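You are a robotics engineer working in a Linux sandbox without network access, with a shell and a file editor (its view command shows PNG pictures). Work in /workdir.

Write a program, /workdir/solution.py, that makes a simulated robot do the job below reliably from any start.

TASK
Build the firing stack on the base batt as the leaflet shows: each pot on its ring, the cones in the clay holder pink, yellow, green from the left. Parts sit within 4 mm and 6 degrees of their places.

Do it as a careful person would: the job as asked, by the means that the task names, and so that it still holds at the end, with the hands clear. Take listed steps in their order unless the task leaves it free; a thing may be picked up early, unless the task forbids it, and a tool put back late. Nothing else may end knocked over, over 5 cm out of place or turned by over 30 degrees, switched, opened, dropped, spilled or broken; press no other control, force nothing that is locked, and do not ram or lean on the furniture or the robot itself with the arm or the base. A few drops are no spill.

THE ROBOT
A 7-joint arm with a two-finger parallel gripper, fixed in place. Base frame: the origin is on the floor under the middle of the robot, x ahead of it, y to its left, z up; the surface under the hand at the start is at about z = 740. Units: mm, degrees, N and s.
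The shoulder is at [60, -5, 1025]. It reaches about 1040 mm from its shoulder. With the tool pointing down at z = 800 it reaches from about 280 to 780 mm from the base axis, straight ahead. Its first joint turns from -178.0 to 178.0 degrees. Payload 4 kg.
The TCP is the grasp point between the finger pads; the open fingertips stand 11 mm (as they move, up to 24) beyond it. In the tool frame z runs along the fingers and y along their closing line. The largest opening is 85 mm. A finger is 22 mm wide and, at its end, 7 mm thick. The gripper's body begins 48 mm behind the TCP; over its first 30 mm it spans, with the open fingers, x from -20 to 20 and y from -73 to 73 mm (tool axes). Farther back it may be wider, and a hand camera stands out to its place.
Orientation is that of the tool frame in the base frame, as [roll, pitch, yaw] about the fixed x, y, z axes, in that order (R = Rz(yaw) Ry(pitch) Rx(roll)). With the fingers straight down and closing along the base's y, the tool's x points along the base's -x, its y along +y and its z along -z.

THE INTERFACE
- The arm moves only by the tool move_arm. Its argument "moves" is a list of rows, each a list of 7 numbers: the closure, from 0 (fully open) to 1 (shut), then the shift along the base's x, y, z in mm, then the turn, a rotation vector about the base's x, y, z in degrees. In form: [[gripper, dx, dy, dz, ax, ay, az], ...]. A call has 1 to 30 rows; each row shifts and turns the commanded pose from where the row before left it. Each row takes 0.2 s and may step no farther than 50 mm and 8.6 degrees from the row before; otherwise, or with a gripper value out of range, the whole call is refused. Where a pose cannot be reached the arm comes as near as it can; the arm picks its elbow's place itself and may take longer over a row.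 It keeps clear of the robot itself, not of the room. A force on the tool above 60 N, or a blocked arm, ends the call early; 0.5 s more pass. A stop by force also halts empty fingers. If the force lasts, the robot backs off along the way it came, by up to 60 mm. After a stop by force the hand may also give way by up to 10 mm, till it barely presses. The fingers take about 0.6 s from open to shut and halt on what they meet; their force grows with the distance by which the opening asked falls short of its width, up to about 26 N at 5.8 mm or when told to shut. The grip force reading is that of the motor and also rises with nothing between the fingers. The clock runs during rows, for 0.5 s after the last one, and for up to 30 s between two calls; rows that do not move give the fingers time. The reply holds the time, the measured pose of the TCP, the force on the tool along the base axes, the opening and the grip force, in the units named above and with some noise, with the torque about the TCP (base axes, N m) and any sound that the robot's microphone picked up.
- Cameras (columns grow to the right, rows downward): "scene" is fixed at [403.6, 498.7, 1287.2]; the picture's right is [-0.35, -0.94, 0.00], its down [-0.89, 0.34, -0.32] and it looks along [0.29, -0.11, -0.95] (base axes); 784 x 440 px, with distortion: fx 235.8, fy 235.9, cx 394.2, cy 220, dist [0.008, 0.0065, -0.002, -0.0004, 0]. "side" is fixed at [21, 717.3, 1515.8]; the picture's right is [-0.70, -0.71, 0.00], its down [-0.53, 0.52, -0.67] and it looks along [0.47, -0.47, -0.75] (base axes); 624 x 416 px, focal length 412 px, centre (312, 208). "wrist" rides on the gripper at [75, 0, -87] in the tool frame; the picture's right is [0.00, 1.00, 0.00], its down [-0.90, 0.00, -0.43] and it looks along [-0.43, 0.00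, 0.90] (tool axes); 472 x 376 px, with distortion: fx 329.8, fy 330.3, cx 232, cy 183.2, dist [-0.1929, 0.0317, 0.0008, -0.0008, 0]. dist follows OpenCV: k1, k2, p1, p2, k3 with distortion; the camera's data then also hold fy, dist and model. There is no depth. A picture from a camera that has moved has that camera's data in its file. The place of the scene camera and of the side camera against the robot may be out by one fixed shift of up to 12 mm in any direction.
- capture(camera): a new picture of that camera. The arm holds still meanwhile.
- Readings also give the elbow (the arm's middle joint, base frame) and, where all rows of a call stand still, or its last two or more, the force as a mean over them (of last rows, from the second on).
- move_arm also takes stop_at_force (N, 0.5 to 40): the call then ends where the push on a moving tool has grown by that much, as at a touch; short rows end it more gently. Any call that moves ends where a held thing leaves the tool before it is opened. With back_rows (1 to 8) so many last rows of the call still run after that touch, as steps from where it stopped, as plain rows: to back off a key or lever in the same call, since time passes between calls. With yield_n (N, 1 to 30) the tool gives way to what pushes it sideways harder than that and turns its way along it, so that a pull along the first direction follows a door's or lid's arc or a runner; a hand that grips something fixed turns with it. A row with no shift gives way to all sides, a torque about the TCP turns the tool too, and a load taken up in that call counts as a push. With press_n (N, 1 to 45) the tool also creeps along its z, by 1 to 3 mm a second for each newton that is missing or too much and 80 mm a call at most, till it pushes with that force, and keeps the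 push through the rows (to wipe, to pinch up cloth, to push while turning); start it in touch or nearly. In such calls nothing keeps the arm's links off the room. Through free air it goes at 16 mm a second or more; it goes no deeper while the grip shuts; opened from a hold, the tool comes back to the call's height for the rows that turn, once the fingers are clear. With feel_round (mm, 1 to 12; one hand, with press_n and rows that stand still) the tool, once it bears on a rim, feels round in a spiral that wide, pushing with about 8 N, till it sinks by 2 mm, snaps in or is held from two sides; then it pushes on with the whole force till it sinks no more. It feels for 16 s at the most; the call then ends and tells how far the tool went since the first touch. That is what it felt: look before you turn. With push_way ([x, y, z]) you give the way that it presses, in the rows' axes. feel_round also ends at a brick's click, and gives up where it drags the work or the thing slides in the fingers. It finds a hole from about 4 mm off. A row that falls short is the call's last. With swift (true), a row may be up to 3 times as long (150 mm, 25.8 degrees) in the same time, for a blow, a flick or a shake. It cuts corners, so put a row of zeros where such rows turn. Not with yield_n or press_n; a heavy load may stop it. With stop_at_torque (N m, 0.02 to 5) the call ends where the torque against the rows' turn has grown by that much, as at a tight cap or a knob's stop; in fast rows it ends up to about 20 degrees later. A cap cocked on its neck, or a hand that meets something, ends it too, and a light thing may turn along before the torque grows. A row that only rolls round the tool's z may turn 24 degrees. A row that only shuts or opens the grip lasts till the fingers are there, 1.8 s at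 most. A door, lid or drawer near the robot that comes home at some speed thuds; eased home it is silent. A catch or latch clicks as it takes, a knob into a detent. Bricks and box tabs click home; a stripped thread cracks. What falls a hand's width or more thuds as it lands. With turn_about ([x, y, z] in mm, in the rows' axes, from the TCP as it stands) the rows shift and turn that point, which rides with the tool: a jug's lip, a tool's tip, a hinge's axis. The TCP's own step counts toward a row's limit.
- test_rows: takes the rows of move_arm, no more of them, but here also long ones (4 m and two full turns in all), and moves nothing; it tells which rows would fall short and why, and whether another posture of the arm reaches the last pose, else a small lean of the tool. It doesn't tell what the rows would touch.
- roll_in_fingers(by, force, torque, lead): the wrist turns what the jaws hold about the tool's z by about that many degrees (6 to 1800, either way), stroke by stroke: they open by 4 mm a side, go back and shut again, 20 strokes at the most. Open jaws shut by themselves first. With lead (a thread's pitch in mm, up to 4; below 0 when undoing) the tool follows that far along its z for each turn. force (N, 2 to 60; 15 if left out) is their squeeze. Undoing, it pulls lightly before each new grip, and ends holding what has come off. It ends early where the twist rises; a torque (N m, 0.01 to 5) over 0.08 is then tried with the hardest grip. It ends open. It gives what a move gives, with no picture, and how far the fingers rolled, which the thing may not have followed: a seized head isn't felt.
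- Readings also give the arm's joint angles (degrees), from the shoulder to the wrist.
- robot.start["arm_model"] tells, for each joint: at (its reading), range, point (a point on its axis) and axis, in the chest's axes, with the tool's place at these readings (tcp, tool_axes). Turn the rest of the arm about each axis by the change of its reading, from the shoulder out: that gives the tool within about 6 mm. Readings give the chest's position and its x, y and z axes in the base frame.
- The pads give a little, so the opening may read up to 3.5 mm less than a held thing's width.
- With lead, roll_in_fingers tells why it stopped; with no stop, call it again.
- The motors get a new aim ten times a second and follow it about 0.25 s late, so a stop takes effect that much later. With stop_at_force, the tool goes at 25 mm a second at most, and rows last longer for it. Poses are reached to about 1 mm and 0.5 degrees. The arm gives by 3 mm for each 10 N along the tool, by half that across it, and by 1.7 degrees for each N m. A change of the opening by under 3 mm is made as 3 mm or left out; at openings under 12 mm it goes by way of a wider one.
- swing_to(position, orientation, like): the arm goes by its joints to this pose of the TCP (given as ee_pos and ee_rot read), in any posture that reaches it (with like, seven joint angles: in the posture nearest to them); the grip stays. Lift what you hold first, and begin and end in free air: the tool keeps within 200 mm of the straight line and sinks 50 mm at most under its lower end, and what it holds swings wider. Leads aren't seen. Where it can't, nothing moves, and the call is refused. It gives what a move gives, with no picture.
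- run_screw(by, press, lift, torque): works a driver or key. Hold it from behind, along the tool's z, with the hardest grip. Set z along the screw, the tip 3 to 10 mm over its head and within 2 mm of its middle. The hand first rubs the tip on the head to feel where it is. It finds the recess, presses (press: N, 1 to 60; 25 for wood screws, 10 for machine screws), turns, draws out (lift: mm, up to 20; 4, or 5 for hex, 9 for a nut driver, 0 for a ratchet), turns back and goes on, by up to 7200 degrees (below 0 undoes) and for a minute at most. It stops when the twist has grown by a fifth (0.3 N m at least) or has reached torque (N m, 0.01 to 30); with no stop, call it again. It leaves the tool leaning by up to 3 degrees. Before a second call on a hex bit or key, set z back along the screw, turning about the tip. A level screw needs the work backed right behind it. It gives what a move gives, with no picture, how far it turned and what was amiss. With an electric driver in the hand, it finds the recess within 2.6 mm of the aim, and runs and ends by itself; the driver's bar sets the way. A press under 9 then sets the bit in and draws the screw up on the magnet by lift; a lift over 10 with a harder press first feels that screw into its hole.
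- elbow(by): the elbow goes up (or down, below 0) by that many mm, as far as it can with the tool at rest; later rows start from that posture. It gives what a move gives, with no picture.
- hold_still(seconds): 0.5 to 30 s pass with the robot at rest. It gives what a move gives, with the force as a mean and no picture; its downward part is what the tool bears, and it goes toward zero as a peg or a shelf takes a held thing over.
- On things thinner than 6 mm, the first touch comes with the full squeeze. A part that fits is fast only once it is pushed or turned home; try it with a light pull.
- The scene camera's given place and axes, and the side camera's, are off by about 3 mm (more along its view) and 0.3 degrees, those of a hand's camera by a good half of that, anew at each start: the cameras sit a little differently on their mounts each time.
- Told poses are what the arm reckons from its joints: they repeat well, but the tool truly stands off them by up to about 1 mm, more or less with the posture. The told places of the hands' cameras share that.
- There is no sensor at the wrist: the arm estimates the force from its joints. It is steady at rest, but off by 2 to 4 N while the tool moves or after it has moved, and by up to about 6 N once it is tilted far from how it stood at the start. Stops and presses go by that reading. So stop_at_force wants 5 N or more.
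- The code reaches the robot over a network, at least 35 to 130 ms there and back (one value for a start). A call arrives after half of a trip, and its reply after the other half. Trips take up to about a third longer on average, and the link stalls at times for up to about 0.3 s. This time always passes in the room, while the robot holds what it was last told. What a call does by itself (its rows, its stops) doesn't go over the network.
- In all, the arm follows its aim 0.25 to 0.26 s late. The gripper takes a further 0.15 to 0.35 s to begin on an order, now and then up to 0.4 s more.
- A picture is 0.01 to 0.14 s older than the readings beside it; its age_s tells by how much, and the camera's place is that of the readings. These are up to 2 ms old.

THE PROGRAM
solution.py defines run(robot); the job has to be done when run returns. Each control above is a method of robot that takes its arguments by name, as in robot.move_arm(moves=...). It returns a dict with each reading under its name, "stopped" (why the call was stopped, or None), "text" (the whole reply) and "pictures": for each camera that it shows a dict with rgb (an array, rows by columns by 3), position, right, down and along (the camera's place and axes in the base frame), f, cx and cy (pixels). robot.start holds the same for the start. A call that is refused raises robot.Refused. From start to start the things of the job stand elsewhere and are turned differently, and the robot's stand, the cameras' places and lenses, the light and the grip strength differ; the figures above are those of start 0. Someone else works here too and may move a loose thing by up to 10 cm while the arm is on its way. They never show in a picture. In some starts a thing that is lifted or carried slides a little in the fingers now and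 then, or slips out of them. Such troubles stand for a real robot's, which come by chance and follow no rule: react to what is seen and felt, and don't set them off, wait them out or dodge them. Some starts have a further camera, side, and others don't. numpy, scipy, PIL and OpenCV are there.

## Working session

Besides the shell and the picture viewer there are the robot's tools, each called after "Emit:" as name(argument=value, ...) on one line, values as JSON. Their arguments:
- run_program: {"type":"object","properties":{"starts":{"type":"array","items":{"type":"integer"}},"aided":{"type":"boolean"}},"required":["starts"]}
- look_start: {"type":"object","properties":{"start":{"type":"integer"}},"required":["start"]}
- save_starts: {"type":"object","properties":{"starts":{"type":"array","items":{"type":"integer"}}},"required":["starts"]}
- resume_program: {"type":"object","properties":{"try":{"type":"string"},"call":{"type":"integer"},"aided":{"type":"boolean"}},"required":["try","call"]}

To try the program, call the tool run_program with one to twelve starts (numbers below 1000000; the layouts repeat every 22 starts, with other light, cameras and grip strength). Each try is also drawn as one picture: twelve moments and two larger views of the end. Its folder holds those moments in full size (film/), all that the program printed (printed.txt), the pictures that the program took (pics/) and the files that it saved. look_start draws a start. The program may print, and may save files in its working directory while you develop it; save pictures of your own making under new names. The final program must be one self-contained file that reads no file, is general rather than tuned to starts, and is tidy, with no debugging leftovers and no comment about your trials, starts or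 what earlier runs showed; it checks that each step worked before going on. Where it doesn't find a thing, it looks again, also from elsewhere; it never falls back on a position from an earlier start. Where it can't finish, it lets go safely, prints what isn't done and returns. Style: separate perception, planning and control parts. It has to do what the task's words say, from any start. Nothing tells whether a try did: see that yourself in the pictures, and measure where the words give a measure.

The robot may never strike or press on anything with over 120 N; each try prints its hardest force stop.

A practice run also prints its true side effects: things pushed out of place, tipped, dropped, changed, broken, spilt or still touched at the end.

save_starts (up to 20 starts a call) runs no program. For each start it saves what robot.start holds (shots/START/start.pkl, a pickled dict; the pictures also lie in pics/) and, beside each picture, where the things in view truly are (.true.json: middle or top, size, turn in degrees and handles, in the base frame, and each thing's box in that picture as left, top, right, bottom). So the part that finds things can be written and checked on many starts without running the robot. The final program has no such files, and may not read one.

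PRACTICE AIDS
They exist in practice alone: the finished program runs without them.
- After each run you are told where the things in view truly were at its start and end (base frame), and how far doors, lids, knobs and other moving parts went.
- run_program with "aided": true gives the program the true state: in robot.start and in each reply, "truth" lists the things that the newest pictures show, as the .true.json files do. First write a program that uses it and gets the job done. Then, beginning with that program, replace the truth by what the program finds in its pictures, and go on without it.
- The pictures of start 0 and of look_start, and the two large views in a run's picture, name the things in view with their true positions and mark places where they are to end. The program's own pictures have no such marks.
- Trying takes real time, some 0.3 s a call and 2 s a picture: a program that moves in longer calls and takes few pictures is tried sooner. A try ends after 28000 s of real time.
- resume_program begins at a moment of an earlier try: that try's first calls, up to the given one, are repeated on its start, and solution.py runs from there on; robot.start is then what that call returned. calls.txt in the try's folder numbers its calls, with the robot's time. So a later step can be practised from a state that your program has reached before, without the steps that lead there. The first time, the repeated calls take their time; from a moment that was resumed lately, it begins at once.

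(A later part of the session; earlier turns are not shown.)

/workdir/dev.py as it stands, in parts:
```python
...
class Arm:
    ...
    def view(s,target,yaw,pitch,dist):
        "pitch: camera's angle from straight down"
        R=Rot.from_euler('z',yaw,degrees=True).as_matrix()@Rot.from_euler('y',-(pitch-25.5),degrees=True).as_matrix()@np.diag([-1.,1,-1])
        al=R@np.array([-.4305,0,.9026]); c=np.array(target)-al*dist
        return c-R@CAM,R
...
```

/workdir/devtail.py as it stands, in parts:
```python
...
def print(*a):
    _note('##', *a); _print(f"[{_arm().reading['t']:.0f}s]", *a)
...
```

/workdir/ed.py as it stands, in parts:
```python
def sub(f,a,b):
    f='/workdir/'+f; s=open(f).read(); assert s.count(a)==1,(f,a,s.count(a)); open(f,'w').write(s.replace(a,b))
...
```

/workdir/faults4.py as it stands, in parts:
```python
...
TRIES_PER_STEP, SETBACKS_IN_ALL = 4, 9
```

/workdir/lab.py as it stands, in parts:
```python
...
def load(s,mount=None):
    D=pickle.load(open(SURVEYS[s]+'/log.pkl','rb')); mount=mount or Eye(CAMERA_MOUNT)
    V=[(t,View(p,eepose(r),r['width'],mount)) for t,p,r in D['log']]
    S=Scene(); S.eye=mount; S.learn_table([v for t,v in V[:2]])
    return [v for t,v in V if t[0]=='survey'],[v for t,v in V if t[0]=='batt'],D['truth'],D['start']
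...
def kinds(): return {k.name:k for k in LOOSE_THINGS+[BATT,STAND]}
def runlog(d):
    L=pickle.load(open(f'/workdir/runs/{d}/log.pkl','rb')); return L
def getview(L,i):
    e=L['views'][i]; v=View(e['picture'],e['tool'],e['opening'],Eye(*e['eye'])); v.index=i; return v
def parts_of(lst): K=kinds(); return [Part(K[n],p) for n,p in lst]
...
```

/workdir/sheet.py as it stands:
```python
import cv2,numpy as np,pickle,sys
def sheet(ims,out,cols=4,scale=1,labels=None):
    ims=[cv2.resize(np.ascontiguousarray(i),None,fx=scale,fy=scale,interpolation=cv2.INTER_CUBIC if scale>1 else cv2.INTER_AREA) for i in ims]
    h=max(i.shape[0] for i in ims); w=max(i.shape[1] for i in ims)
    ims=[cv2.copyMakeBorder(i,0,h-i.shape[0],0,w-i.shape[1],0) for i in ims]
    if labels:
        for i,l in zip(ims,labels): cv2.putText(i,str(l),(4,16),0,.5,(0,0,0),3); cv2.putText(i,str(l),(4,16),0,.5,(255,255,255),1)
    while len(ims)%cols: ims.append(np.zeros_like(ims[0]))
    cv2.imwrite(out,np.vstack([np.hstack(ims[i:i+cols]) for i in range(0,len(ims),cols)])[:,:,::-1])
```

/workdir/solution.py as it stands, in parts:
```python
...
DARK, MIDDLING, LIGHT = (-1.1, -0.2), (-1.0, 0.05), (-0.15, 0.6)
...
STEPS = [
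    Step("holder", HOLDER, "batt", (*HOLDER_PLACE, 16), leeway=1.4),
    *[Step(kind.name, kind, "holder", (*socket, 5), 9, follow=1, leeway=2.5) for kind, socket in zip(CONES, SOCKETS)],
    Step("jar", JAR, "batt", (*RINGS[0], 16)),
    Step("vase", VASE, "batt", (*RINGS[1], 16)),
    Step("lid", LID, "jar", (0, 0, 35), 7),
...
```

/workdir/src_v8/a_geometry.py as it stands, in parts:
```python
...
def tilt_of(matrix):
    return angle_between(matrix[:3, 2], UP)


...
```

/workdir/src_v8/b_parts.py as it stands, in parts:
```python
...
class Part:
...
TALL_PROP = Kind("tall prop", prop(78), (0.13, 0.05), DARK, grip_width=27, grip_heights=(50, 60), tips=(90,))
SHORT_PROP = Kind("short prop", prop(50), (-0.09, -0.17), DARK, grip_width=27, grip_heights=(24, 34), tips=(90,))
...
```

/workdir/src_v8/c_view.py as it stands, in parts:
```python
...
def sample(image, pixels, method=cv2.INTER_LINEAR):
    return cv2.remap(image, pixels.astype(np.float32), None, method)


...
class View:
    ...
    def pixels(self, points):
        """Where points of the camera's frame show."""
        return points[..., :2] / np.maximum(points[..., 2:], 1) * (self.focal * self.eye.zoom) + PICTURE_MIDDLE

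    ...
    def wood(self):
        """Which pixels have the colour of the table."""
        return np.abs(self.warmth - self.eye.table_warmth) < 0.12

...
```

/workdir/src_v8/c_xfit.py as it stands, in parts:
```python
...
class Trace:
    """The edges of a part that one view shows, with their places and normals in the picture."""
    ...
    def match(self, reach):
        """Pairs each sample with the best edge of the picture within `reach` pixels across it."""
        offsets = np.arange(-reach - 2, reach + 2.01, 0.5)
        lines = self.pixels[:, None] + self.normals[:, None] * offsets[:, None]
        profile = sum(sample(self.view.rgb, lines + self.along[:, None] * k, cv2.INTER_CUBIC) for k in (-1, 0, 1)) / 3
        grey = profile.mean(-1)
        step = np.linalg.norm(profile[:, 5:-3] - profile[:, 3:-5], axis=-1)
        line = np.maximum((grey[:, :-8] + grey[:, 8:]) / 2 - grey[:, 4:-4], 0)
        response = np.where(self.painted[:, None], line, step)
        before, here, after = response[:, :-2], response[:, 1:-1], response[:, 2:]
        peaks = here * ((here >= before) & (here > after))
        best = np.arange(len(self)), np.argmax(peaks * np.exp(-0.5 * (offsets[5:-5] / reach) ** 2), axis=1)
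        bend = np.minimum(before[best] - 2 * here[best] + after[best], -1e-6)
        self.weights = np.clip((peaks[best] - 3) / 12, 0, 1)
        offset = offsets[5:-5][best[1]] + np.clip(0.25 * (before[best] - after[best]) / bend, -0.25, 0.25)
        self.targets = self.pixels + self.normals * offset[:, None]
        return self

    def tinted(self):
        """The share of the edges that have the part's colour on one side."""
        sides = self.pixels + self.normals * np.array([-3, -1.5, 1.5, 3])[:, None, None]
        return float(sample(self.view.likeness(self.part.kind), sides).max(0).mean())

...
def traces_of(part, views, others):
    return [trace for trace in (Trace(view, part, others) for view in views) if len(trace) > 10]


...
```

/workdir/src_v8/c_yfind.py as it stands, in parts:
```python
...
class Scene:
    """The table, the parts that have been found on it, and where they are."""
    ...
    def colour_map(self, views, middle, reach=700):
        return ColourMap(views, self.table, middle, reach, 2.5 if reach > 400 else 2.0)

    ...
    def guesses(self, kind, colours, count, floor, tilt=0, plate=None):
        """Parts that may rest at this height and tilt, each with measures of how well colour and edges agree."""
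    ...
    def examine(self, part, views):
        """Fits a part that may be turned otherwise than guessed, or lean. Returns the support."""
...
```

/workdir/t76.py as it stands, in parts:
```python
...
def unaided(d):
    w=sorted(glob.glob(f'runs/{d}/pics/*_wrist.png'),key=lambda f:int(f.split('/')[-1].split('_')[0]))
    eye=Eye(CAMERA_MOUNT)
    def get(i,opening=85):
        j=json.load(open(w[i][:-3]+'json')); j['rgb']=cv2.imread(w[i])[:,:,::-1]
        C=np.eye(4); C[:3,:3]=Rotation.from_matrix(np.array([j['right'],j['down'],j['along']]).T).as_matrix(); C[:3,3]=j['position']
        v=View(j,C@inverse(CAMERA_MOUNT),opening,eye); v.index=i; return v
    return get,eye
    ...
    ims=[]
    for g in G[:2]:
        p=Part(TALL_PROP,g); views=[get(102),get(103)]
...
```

View /workdir/v/a.png

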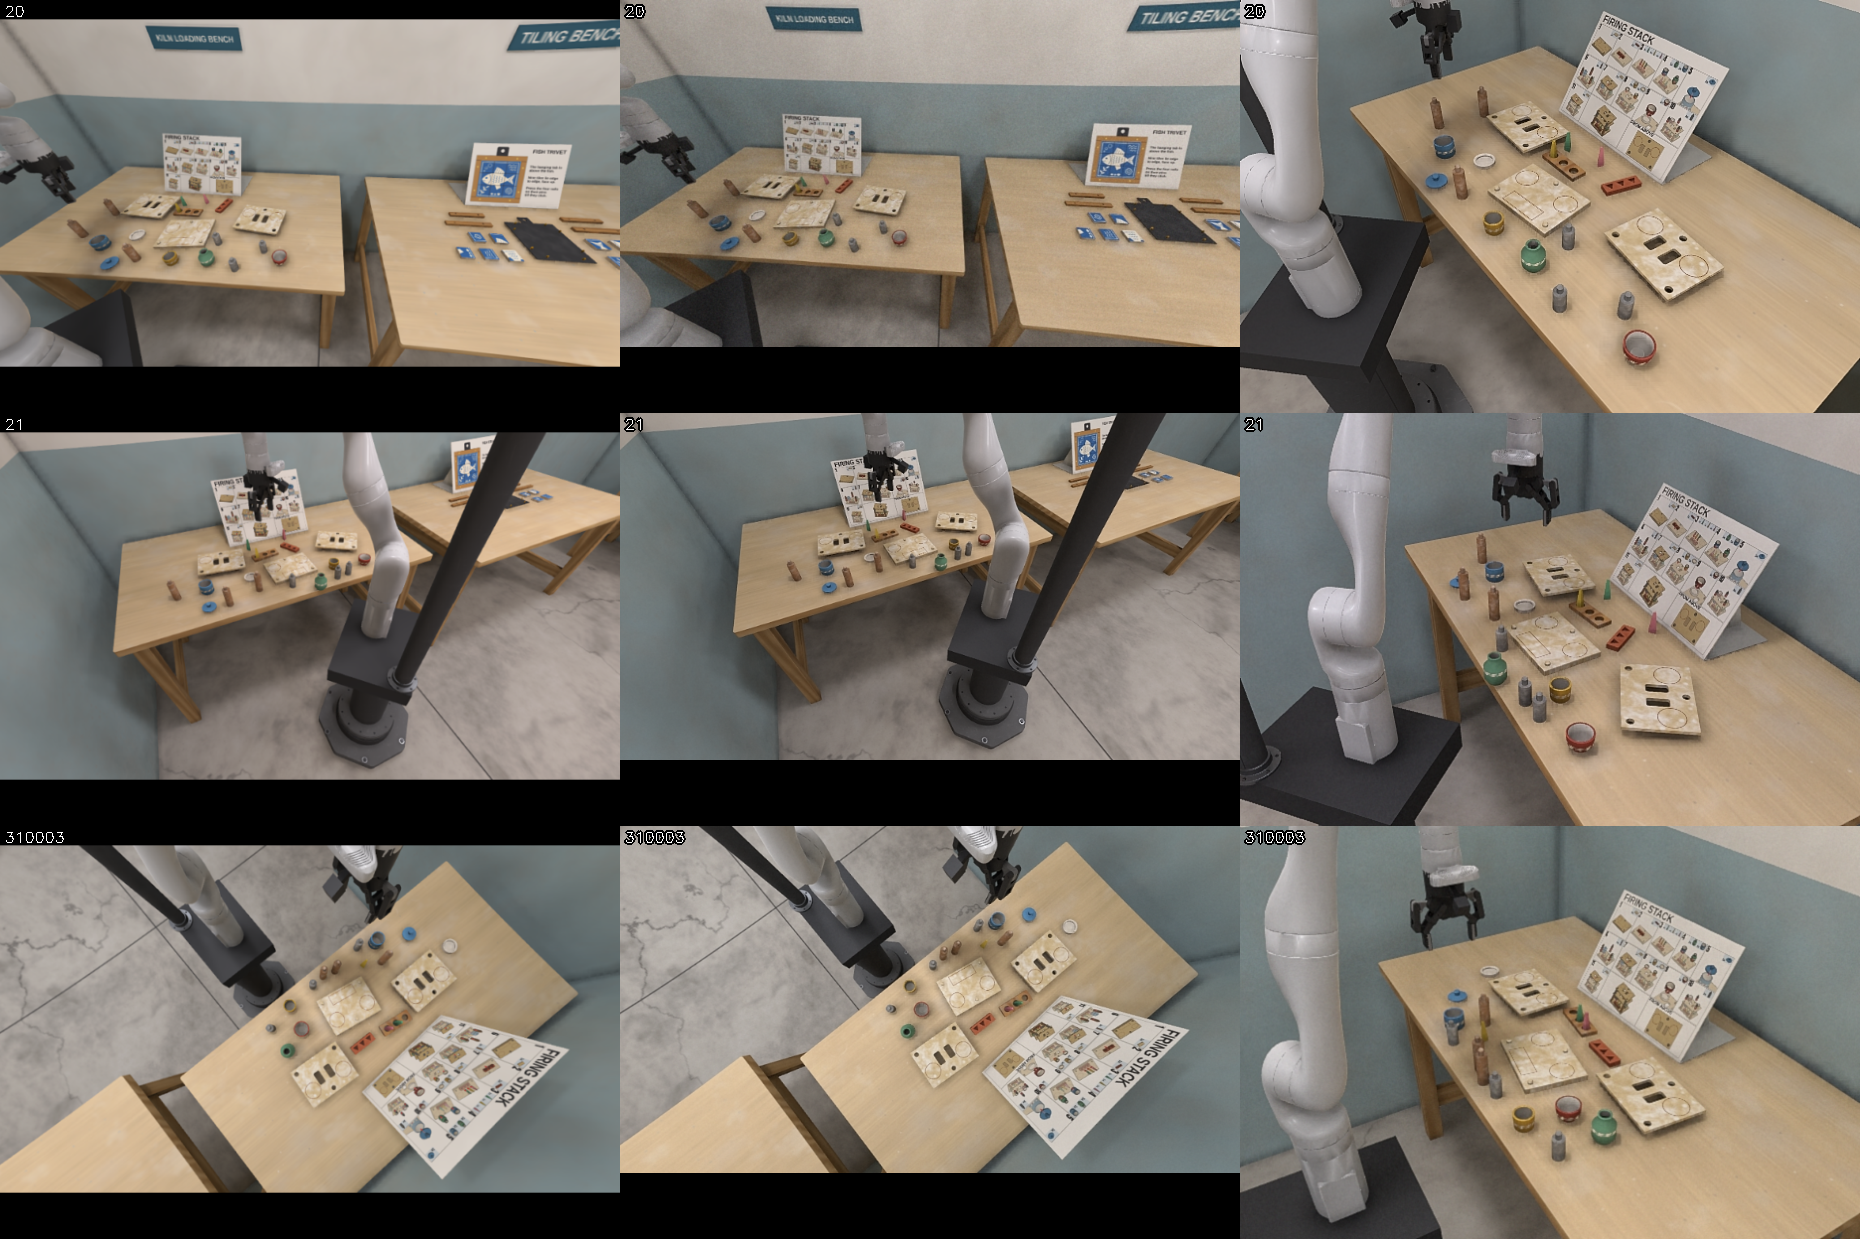

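```bash
cd /workdir && sed -i 's/for g in G\[:2\]/for g in G[:1]/' t76.py && python3 t76.py && cat > t77.py <<'E'
from lab import *
from t76 import unaided
def stats(v):
    rng=np.random.default_rng(0); px=np.argwhere(v.wood&(v.free>0))[:,::-1]
    if len(px)<2000: return None
    px=px[rng.integers(len(px),size=1500)].astype(float); a=rng.uniform(0,np.pi,len(px)); n=np.c_[np.cos(a),np.sin(a)]
    t=Trace.__new__(Trace); t.view=v; t.points=px; t.pixels=px; t.normals=n; t.along=n[:,::-1]*(1,-1); t.painted=np.zeros(len(px),bool)
    return np.median(v.rgb[v.wood].mean(-1)), np.percentile(peaks(t),(50,80))
def peaks(self,reach=1.5):
    offsets = np.arange(-reach - 2, reach + 2.01, 0.5)
    lines = self.pixels[:, None] + self.normals[:, None] * offsets[:, None]
    profile = sum(sample(self.view.rgb, lines + self.along[:, None] * k, cv2.INTER_CUBIC) for k in (-1, 0, 1)) / 3
    step = np.linalg.norm(profile[:, 5:-3] - profile[:, 3:-5], axis=-1)
    return step.max(1)
if __name__=='__main__':
    get,eye=unaided('050_start310012'); eye.table_warmth=.363
    for i in (96,97,102,103): print('310012',i,stats(get(i)))
    for d in sorted(glob.glob('runs/04[0-8]_*'))[::2]:
        try: L=runlog(d[5:])
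        except Exception: continue
        T=[t for t in L['tracks'] if t['by']=='approach' and t['kind']=='tall prop' and t['support']>.33]
        if not T: continue
        st=[t for t in T if tilt_of(t['after'])<20]; ly=[t for t in T if tilt_of(t['after'])>60]
        v=getview(L,T[0]['view']); s=stats(v)
        f=lambda T:(np.round([t['support'] for t in T[:3]],2), np.round(np.median(np.concatenate([peaks(Trace(getview(L,t['view']),Part(TALL_PROP,t['after']))) for t in T[:3]])),1)) if T else ''
        print(d[5:],round(s[0]),s[1],f(st),f(ly))
E
time python3 t77.py
```

```text
[17, 16, 18]
0.8727036758591732 0.995044394551678 0.36295485496520996
739.656247707403
guess [ 679.94 -442.54  753.15] 90.0009451077497
examine 0.2411395403589294 [ 678.64 -444.8   753.26] 90.00259752054143 0.24281397377851305 [0.7095988988876343, 0.7049483060836792]
143 [0.   0.   0.11 0.33 1.  ] 0.5104895104895105
158 [0.   0.08 0.26 0.54 0.9 ] 0.5886075949367089
310012 96 (np.float32(108.332855), array([1.93, 2.86]))
310012 97 (np.float32(96.45659), array([1.86, 2.75]))
310012 102 (np.float32(107.57373), array([1.97, 3.03]))
310012 103 (np.float32(108.849686), array([1.96, 2.84]))
040_start99000 138 [2.47 3.69] (array([0.83, 0.79, 0.81]), np.float32(36.7)) 
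040_start99004 134 [1.25 2.4 ] (array([0.74, 0.74, 0.71]), np.float32(21.9)) 
040_start99007 126 [1.32 3.22] (array([0.8 , 0.71, 0.74]), np.float32(28.4)) 
040_start99009 143 [1.86 3.02] (array([0.69, 0.7 , 0.71]), np.float32(24.5)) 
040_start99012 134 [2.26 4.49] (array([0.77, 0.78, 0.82]), np.float32(37.2)) 
040_start99016 140 [2.59 3.95] (array([0.79, 0.8 , 0.87]), np.float32(37.3)) 
041_start121001 165 [1.77 4.09] (array([0.72, 0.79, 0.75]), np.float32(26.0)) 
041_start121006 127 [1.46 2.83] (array([0.74, 0.78, 0.73]), np.float32(28.4)) 
041_start121013 134 [1.34 2.83] (array([0.71, 0.53, 0.73]), np.float32(17.2)) 
041_start121017 156 [2.19 3.87] (array([0.82, 0.71, 0.5 ]), np.float32(26.3)) 
041_start132000 136 [2.48 4.49] (array([0.66, 0.74, 0.71]), np.float32(20.1)) 
042_start132009 164 [1.47 2.78] (array([0.8 , 0.74, 0.79]), np.float32(32.9)) 
044_start132009 159 [1.48 3.01] (array([0.78]), np.float32(35.1)) 
048_start2200 133 [1.14 2.25] (array([0.75, 0.74, 0.75]), np.float32(29.9)) 
048_start2204 132 [1.69 2.72] (array([0.73, 0.77, 0.71]), np.float32(22.9)) (array([0.49]), np.float32(11.7))
048_start2207 141 [2.54 4.2 ] (array([0.82, 0.73, 0.83]), np.float32(34.9)) (array([0.7 , 0.66]), np.float32(20.1))
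048_start2210 156 [1.28 2.16] (array([0.78, 0.57, 0.8 ]), np.float32(28.4)) 
real	0m8.025s
user	0m3.286s
sys	0m2.517s
```

View /workdir/v/a.png

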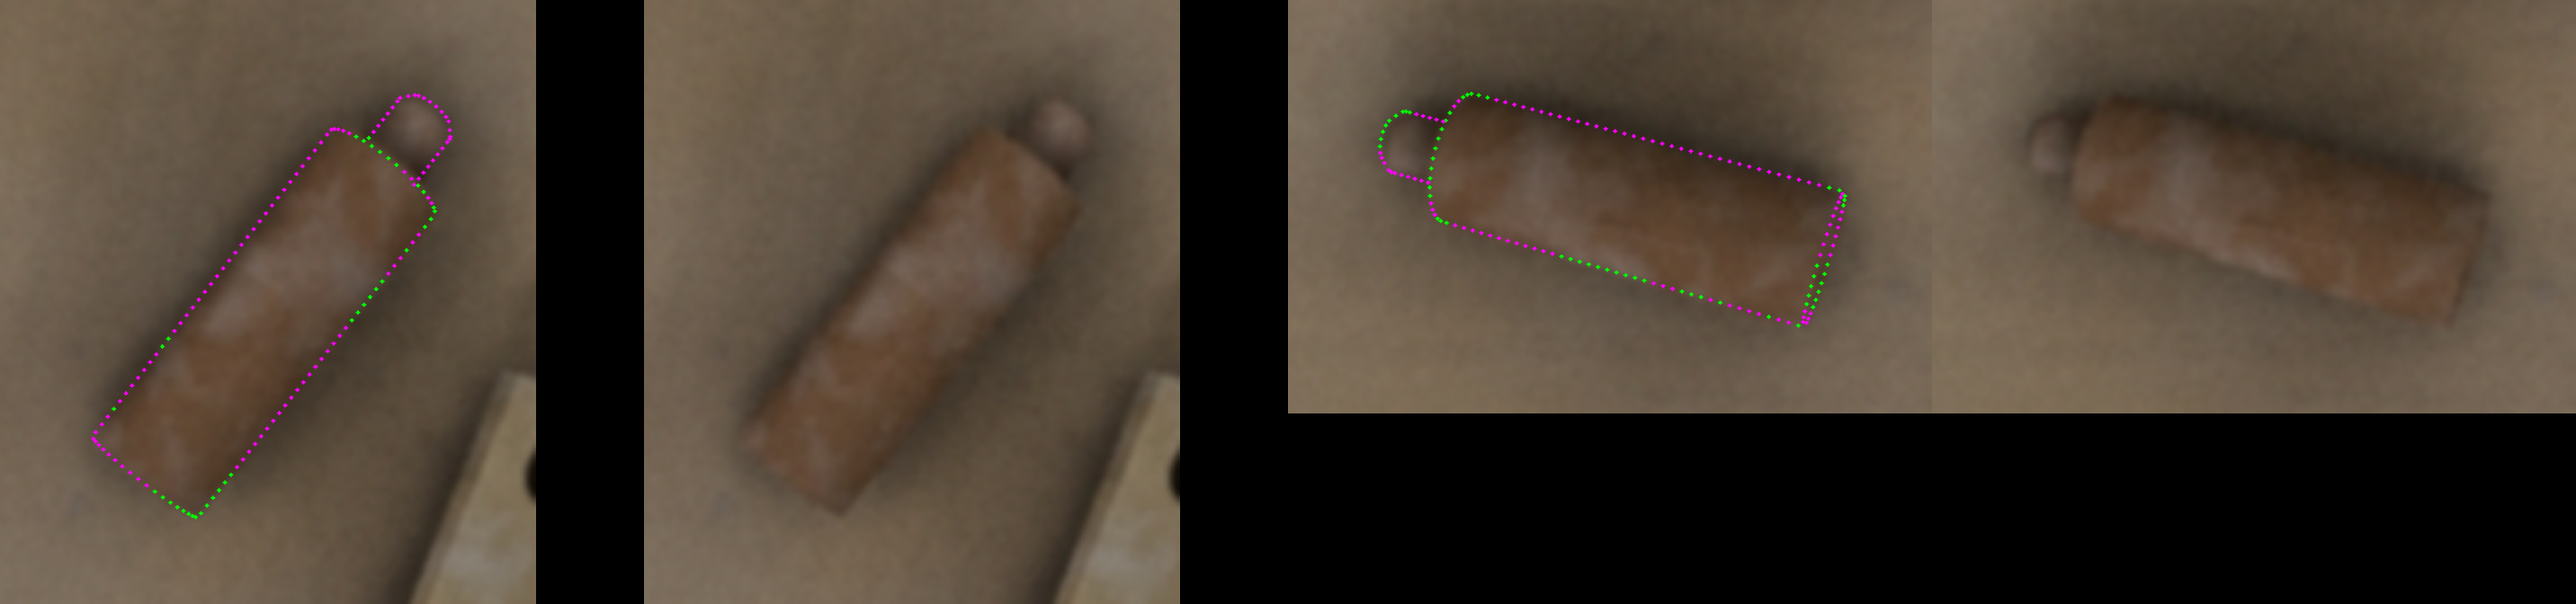

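```bash
cd /workdir && cat > t78.py <<'E'
from lab import *
from t76 import unaided
import lab
def both(self,reach=1.5):
    offsets = np.arange(-reach - 2, reach + 2.01, 0.5)
    lines = self.pixels[:, None] + self.normals[:, None] * offsets[:, None]
    profile = sum(sample(self.view.rgb, lines + self.along[:, None] * k, cv2.INTER_CUBIC) for k in (-1, 0, 1)) / 3
    d=profile[:, 5:-3] - profile[:, 3:-5]; response = np.linalg.norm(d, axis=-1)
    before, here, after = response[:, :-2], response[:, 1:-1], response[:, 2:]
    peaks = here * ((here >= before) & (here > after))
    best = np.arange(len(self)), np.argmax(peaks * np.exp(-0.5 * (offsets[5:-5] / reach) ** 2), axis=1)
    return np.c_[peaks[best],profile.mean((1,2)),offsets[5:-5][best[1]],np.full(len(self),np.median(self.view.rgb[self.view.wood].mean(-1)) if self.view.wood.any() else 140)]
rng=np.random.default_rng(0); out=[]
def add(tag,name,p,v,others):
    tr=traces_of(p,[v],others)
    if tr and len(tr[0])>40: out.append((tag,name,p.kind.name,tr[0].tinted(),both(tr[0])))
def phantoms(name,kind,v,others,n):
    # lying poses where the colour search would put them, away from any such part
    S=Scene(); S.eye=v.eye; S.parts=others; C=v.camera; mid=C[:3,3]+C[:3,2]*(740-C[2,3])/C[2,2]
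    for c,s,p in S.guesses(kind,S.colour_map([v],mid,200),n,740,kind.tips[0]):
        if all(np.linalg.norm((p.middle-o.middle)[:2])>70 for o in others if o.kind is kind): add('F',name,p,v,others)
get,eye=unaided('050_start310012'); eye.table_warmth=.363
for i in (102,103,104,105):
    v=get(i); S=Scene(); S.eye=eye
    c,s,p=max(S.guesses(TALL_PROP,S.colour_map([v],np.array([679,-446]),100),2,740,90),key=lambda g:g[0]*g[1]); S.examine(p,[v]); print(p.middle); add('X','310012',p,v,[])
K=kinds(); part=int(sys.argv[1])
for d in sorted(glob.glob('runs/0[34]*_*'))[part::2]:
    try: L=runlog(d[5:])
    except Exception: continue
    if d<'runs/036': continue
    T=[t for t in L['tracks'] if t['by'] in('approach','take') and t['support']>.33 and tilt_of(t['after'])>60]
    for t in T[:8]:
        v=getview(L,t['view']); add('T',d[5:],Part(K[t['kind']],t['after']),v,[])
    if d>'runs/040':
        A=[t for t in L['tracks'] if t['by']=='approach' and t['support']>.5]
        for t in [A[i] for i in rng.choice(len(A),min(3,len(A)),replace=False)]:
            v=getview(L,t['view']); others=parts_of(L['views'][t['view']]['parts'])
            for kind in (TALL_PROP,SHORT_PROP): phantoms(d[5:],kind,v,others,2)
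pickle.dump(out,open(f'edge{part}.pkl','wb')); print(len(out))
E
(timeout 400 python3 t78.py 0 & timeout 400 python3 t78.py 1; wait); cat > t79.py <<'E'
import pickle,numpy as np
D=pickle.load(open('edge0.pkl','rb'))+[e for e in pickle.load(open('edge1.pkl','rb')) if e[0]!='X']
V={'now':lambda p,l,t:(p-3)/12,'expo':lambda p,l,t:(p*140/t-3)/12,
 'sqrt':lambda p,l,t:(p*np.maximum(1,130/l)**.5-3)/12,
 'lin110':lambda p,l,t:(p*np.maximum(1,110/l)-3)/12,
 'ramp.1':lambda p,l,t:(p-3)/np.clip(l*.1,2,12),
 'ramp.07':lambda p,l,t:(p-3)/np.clip(l*.07,2,12),
 'ramp2.5/.08':lambda p,l,t:(p-2.5)/np.clip(l*.08,2,12),
 'ramp4':lambda p,l,t:(p-3)/4,
}
np.set_printoptions(precision=2,suppress=True,linewidth=200)
print({k:sum(e[0]==k for e in D) for k in 'XTF'},'F with colour',sum(e[0]=='F' and e[3]>.25 for e in D))
for n,f in V.items():
    S=lambda sel:np.array([np.mean(np.clip(f(a[:,0],a[:,1],a[:,3]),0,1)*np.exp(-a[:,2]**2)) for tag,name,k,tint,a in D if sel(tag,k,tint)])
    F=S(lambda g,k,t:g=='F' and t>.25)
    print(f'{n:12s}','X',S(lambda g,k,t:g=='X'),'T',np.percentile(S(lambda g,k,t:g=='T'),(5,25,50)),'Tprop',np.percentile(S(lambda g,k,t:g=='T' and 'prop' in k),(5,25,50)),'F',np.percentile(F,(50,75,90,97,100)),(F>.33).sum())
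E
python3 t79.py
```

```text
[ 679.36 -442.58  753.46]
[ 679.29 -444.4   749.36]
[ 677.54 -444.33  753.44]
[ 679.58 -442.18  753.45]
269
[ 679.36 -442.58  753.46]
[ 679.29 -444.4   749.36]
[ 677.54 -444.33  753.44]
[ 679.58 -442.18  753.45]
351
{'X': 4, 'T': 266, 'F': 346} F with colour 147
now          X [0.19 0.32 0.24 0.22] T [0.41 0.64 0.76] Tprop [0.36 0.45 0.57] F [0.27 0.38 0.47 0.58 0.71] 48
expo         X [0.25 0.41 0.3  0.25] T [0.45 0.66 0.76] Tprop [0.41 0.48 0.62] F [0.27 0.39 0.47 0.58 0.71] 48
sqrt         X [0.27 0.43 0.33 0.28] T [0.49 0.71 0.81] Tprop [0.46 0.51 0.65] F [0.29 0.39 0.48 0.59 0.71] 54
lin110       X [0.32 0.48 0.38 0.3 ] T [0.51 0.73 0.83] Tprop [0.47 0.57 0.67] F [0.3  0.4  0.5  0.6  0.71] 60
ramp.1       X [0.28 0.44 0.33 0.28] T [0.49 0.72 0.81] Tprop [0.46 0.52 0.65] F [0.28 0.39 0.48 0.59 0.71] 51
ramp.07      X [0.33 0.5  0.39 0.33] T [0.53 0.74 0.83] Tprop [0.47 0.56 0.67] F [0.29 0.4  0.5  0.6  0.71] 54
ramp2.5/.08  X [0.34 0.5  0.39 0.33] T [0.53 0.75 0.83] Tprop [0.48 0.57 0.67] F [0.29 0.4  0.5  0.6  0.72] 54
ramp4        X [0.34 0.51 0.4  0.36] T [0.54 0.74 0.85] Tprop [0.5  0.57 0.7 ] F [0.3  0.42 0.5  0.62 0.72] 55
```

```bash
cd /workdir && python3 - <<'E'
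import re
s=open('t78.py').read()
s=s.replace("    d=profile[:, 5:-3]","    return profile.astype(np.float32)\n    d=profile[:, 5:-3]").replace("for k in (-1, 0, 1)) / 3","for k in (-1, 0, 1)) / 3")
open('t78.py','w').write(s)
E
(timeout 400 python3 t78.py 0 & timeout 400 python3 t78.py 1; wait) | tail -2; cat > t79.py <<'E'
import pickle,numpy as np
D=pickle.load(open('edge0.pkl','rb'))+[e for e in pickle.load(open('edge1.pkl','rb')) if e[0]!='X']
offsets=np.arange(-3.5,3.51,.5)
def sup(P,chroma=1,wide=1,floor=3,ramp=12,luma=1):
    d=(P[:,4+wide:P.shape[1]-4+wide]-P[:,4-wide:P.shape[1]-4-wide])
    g=P[:,4:-4]; u=g/np.linalg.norm(g,axis=-1,keepdims=True); l=(d*u).sum(-1,keepdims=True)*u
    r=np.linalg.norm(luma*l+chroma*(d-l),axis=-1)
    b,h,a=r[:,:-2],r[:,1:-1],r[:,2:]; pk=h*((h>=b)&(h>a)); i=np.arange(len(P)),np.argmax(pk*np.exp(-.5*(offsets[5:-5]/1.5)**2),1)
    return np.mean(np.clip((pk[i]-floor)/ramp,0,1)*np.exp(-offsets[5:-5][i[1]]**2))
np.set_printoptions(precision=2,suppress=True,linewidth=200)
for kw in [{},dict(ramp=4),dict(ramp=3,floor=2.5),dict(ramp=2,floor=2.5),dict(ramp=4,floor=2),dict(chroma=2,ramp=4,floor=4),dict(chroma=2,ramp=4),dict(chroma=3,ramp=6,floor=4),dict(chroma=3,ramp=12),dict(wide=2,ramp=6,floor=4),dict(wide=2,ramp=12,floor=3),dict(wide=2,chroma=2,ramp=8,floor=5),dict(wide=2,chroma=3,ramp=8,floor=7)]:
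    S=lambda sel:np.array([sup(a,**kw) for tag,name,k,tint,a in D if sel(tag,k,tint)])
    F=S(lambda g,k,t:g=='F' and t>.25)
    print(f'{str(kw):50s}','X',S(lambda g,k,t:g=='X'),'T',np.percentile(S(lambda g,k,t:g=='T'),(5,25,50)),'Tprop',np.percentile(S(lambda g,k,t:g=='T' and 'prop' in k),(5,25,50)),'F',np.percentile(F,(25,50,75,90)),(F>.33).sum())
E
python3 t79.py
```

```text
[ 679.58 -442.18  753.45]
351
{}                                                 X [0.19 0.32 0.24 0.22] T [0.41 0.64 0.76] Tprop [0.36 0.45 0.57] F [0.19 0.27 0.38 0.47] 48
{'ramp': 4}                                        X [0.34 0.51 0.4  0.36] T [0.54 0.74 0.85] Tprop [0.5  0.57 0.7 ] F [0.22 0.3  0.42 0.5 ] 55
{'ramp': 3, 'floor': 2.5}                          X [0.4  0.57 0.44 0.4 ] T [0.59 0.76 0.86] Tprop [0.52 0.6  0.72] F [0.23 0.32 0.43 0.51] 61
{'ramp': 2, 'floor': 2.5}                          X [0.43 0.6  0.47 0.43] T [0.59 0.78 0.86] Tprop [0.53 0.62 0.72] F [0.25 0.33 0.44 0.52] 72
{'ramp': 4, 'floor': 2}                            X [0.4  0.56 0.44 0.4 ] T [0.58 0.76 0.85] Tprop [0.52 0.6  0.72] F [0.24 0.32 0.43 0.51] 64
{'chroma': 2, 'ramp': 4, 'floor': 4}               X [0.32 0.57 0.43 0.35] T [0.55 0.77 0.86] Tprop [0.49 0.58 0.71] F [0.2  0.29 0.41 0.5 ] 51
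{'chroma': 2, 'ramp': 4}                           X [0.37 0.62 0.46 0.39] T [0.58 0.78 0.87] Tprop [0.51 0.61 0.73] F [0.23 0.3  0.42 0.5 ] 56
{'chroma': 3, 'ramp': 6, 'floor': 4}               X [0.29 0.6  0.43 0.32] T [0.57 0.76 0.85] Tprop [0.49 0.57 0.72] F [0.2  0.29 0.4  0.49] 51
{'chroma': 3, 'ramp': 12}                          X [0.24 0.49 0.35 0.26] T [0.5  0.74 0.84] Tprop [0.45 0.52 0.66] F [0.19 0.28 0.39 0.49] 48
{'wide': 2, 'ramp': 6, 'floor': 4}                 X [0.37 0.55 0.44 0.4 ] T [0.55 0.76 0.85] Tprop [0.51 0.59 0.68] F [0.23 0.31 0.41 0.51] 59
{'wide': 2, 'ramp': 12, 'floor': 3}                X [0.32 0.49 0.39 0.36] T [0.52 0.73 0.83] Tprop [0.49 0.56 0.66] F [0.22 0.29 0.4  0.5 ] 56
{'wide': 2, 'chroma': 2, 'ramp': 8, 'floor': 5}    X [0.35 0.6  0.46 0.37] T [0.57 0.77 0.87] Tprop [0.5 0.6 0.7] F [0.21 0.29 0.4  0.51] 52
{'wide': 2, 'chroma': 3, 'ramp': 8, 'floor': 7}    X [0.32 0.64 0.47 0.36] T [0.57 0.76 0.85] Tprop [0.49 0.6  0.73] F [0.2  0.28 0.39 0.5 ] 51
```

```bash
cd /workdir && python3 - <<'E'
import glob,cv2,numpy as np
R={}
for d in sorted(glob.glob('runs/0[1-5]*_start*')):
    s=int(d.split('start')[1])
    w=sorted(glob.glob(d+'/pics/*_wrist.png'),key=lambda f:int(f.split('/')[-1].split('_')[0]))
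    if len(w)<80 or s in R: continue
    R[s]=(np.median([np.median(cv2.imread(f)[:200].mean(-1)) for f in w[20:80:4]]),d[5:8])
v=sorted((round(b),s,n) for s,(b,n) in R.items()); print(len(v)); print(v[:16]); print(np.percentile([x[0] for x in v],(10,25,50,75,90,100)))
E
cat faults4.py
```

```text
146
[(87, 2, '012'), (103, 66000, '038'), (103, 99004, '040'), (104, 2200, '025'), (105, 310011, '049'), (106, 3300, '033'), (107, 770009, '031'), (108, 1118, '036'), (108, 66007, '038'), (108, 310012, '050'), (110, 30, '024'), (110, 3301, '033'), (110, 55000, '037'), (110, 55017, '038'), (111, 310018, '050'), (112, 99007, '040')]
[111.5 120.  130.  139.  147.5 185. ]

# ---------------- development only: deliberate drops at a random moment of a carry
_ca = Handler.carry
_RNG = {}
def _carry(self, place, height):
    arm, part, b = self.arm, self.load, _B[0]
    if not _RNG:
        _RNG['r'] = r = np.random.default_rng(int(abs(b.parts['batt'].pose[0, 3]) * 100) + _SEED)
        _RNG['todo'] = set(_DROPS(r))
    name = [n for n, p in b.parts.items() if p is part]
    if name and name[0] in _RNG['todo'] and np.linalg.norm(place[:2, 3] - b.parts['batt'].pose[:2, 3]) < 110:
        _RNG['todo'].remove(name[0]); r = _RNG['r']
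        poses = [arm.aim]
        for leg in self.planner.route(arm.aim, shifted(place, height * UP) @ self.grip, arm.spin, arm.width, part):
            poses += paced([poses[-1], *leg], 45, 8.2)
        poses = (poses + poses[-1:] * 3)[:31]; k = int(r.integers(0, len(poses) - 4)); rows = []
        for i, t in enumerate(poses[1:k + 5]):
            rows.append([1.0 if i < k else float(np.clip(1 - (arm.width + 12) / 85, 0, 1))] + [float(v) for v in (*(t[:3, 3] - arm.aim[:3, 3]), *turn_of(t @ inverse(arm.aim)))]); arm.aim = t
        arm.reading = arm.robot.move_arm(moves=rows); arm.aim = arm.tool; arm.opening = min(arm.width, 85)
        _note('DROP', name[0], f'row {k}/{len(poses) - 4} z {poses[k + 2][2, 3]:.0f} to go {np.linalg.norm(poses[k + 2][:2, 3] - poses[-1][:2, 3]):.0f}')
        part.pose = arm.tool @ inverse(self.grip)
        arm.follow([shifted(arm.aim, 50 * UP)]); arm.set_opening(0)
        self.scene.forget(part); self.let_go(0)
        raise Setback(f"the {part.kind.name} was dropped")
    _ca(self, place, height)
Handler.carry = _carry
_SEED = 0
_DROPS = lambda r: r.choice([s.name for s in STEPS], 5, replace=False)
TRIES_PER_STEP, SETBACKS_IN_ALL = 4, 9
```

```bash
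cd /workdir && cat > t80.py <<'E'
import pickle,numpy as np
D=pickle.load(open('edge0.pkl','rb'))+[e for e in pickle.load(open('edge1.pkl','rb')) if e[0]!='X']
offsets=np.arange(-3.5,3.51,.5)
def sup(P,f):
    r=np.linalg.norm(P[:,5:-3]-P[:,3:-5],axis=-1)
    b,h,a=r[:,:-2],r[:,1:-1],r[:,2:]; pk=h*((h>=b)&(h>a)); i=np.arange(len(P)),np.argmax(pk*np.exp(-.5*(offsets[5:-5]/1.5)**2),1)
    return np.mean(np.clip(f(pk[i],P.mean((1,2))),0,1)*np.exp(-offsets[5:-5][i[1]]**2))
np.set_printoptions(precision=2,suppress=True,linewidth=200)
print('brightness at edges',[np.percentile(a.mean((1,2)),(10,50,90)) for t,_,_,_,a in D if t=='X'])
for n,f in {'now':lambda p,l:(p-3)/12,'flat':lambda p,l:(p-2.5)/3,
  'rel 180':lambda p,l:(p*180/(l+10)-3)/12,'rel 220':lambda p,l:(p*220/(l+10)-3)/12,
  'sq130':lambda p,l:(p*np.clip(130/l,1,3)**1.5-3)/12,
  'ramp l/20':lambda p,l:(p-2.5)/(l/20),'ramp interp':lambda p,l:(p-2.5)/np.interp(l,(60,140),(2,12)),'ramp interp2':lambda p,l:(p-2.5)/np.interp(l,(75,130),(2.5,12))}.items():
    S=lambda sel:np.array([sup(a,f) for tag,name,k,tint,a in D if sel(tag,k,tint)])
    F=S(lambda g,k,t:g=='F' and t>.25)
    print(f'{n:14s}','X',S(lambda g,k,t:g=='X'),'Tprop',np.percentile(S(lambda g,k,t:g=='T' and 'prop' in k),(5,25,50)),'F',np.percentile(F,(10,25,50,75,90)),(F>.33).sum(),(F>.55).sum())
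E
python3 t80.py
```

```text
brightness at edges [array([58.01, 64.91, 82.93]), array([44.54, 71.47, 81.96]), array([41.3 , 74.55, 84.83]), array([63.61, 76.44, 95.91])]
now            X [0.19 0.32 0.24 0.22] Tprop [0.36 0.45 0.57] F [0.11 0.19 0.27 0.38 0.47] 48 9
flat           X [0.4  0.57 0.44 0.4 ] Tprop [0.52 0.6  0.72] F [0.18 0.23 0.32 0.43 0.51] 61 12
rel 180        X [0.4  0.57 0.45 0.39] Tprop [0.49 0.61 0.71] F [0.18 0.22 0.32 0.43 0.53] 65 13
rel 220        X [0.43 0.6  0.47 0.42] Tprop [0.51 0.63 0.73] F [0.19 0.23 0.34 0.44 0.55] 74 14
sq130          X [0.42 0.58 0.46 0.4 ] Tprop [0.48 0.6  0.71] F [0.18 0.22 0.32 0.43 0.51] 66 12
ramp l/20      X [0.39 0.56 0.44 0.39] Tprop [0.5  0.6  0.71] F [0.17 0.22 0.3  0.42 0.51] 57 10
ramp interp    X [0.4  0.56 0.44 0.39] Tprop [0.49 0.6  0.69] F [0.16 0.21 0.3  0.41 0.51] 54 10
ramp interp2   X [0.41 0.58 0.45 0.39] Tprop [0.48 0.59 0.69] F [0.16 0.21 0.3  0.41 0.5 ] 55 10
```

```bash
cd /workdir && python3 - <<'E'
from ed import *
sub('src/c_xfit.py','''        self.weights = np.clip((peaks[best] - 3) / 12, 0, 1)
''','''        faint, span = 3, 12
        if self.part.fallen and self.part.kind.brightness == DARK:  # its sides merge with its own shadow
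            faint, span = 2.5, np.interp(grey.mean(1), (75, 130), (2.5, 12))
        self.weights = np.clip((peaks[best] - faint) / span, 0, 1)
''')
s=open('faults4.py').read()
s=s.replace("k = int(r.integers(0, len(poses) - 4))","k = int(r.integers(0, 3))")
s=s.replace("_DROPS = lambda r: r.choice([s.name for s in STEPS], 5, replace=False)","_DROPS = lambda r: ['left tall prop', 'right tall prop', 'left short prop']")
s=s.replace("TRIES_PER_STEP, SETBACKS_IN_ALL = 4, 9","TRIES_PER_STEP, SETBACKS_IN_ALL = 3, 8")
open('faults6.py','w').write(s)
E
python3 t76.py && ./build.sh && cat faults6.py >> solution.py
```

```text
[17, 16, 18]
0.8727036758591732 0.995044394551678 0.36295485496520996
739.656247707403
guess [ 680.06 -442.44  753.13] 89.99967726077146
examine 0.45570138060970833 [ 678.41 -444.69  753.16] 89.99756497976325 0.4553001819029608 [0.7116008400917053, 0.6930052042007446]
142 [0.   0.   0.75 1.   1.  ] 0.4507042253521127
158 [0.   0.59 1.   1.   1.  ] 0.7215189873417721
2148 lines
```

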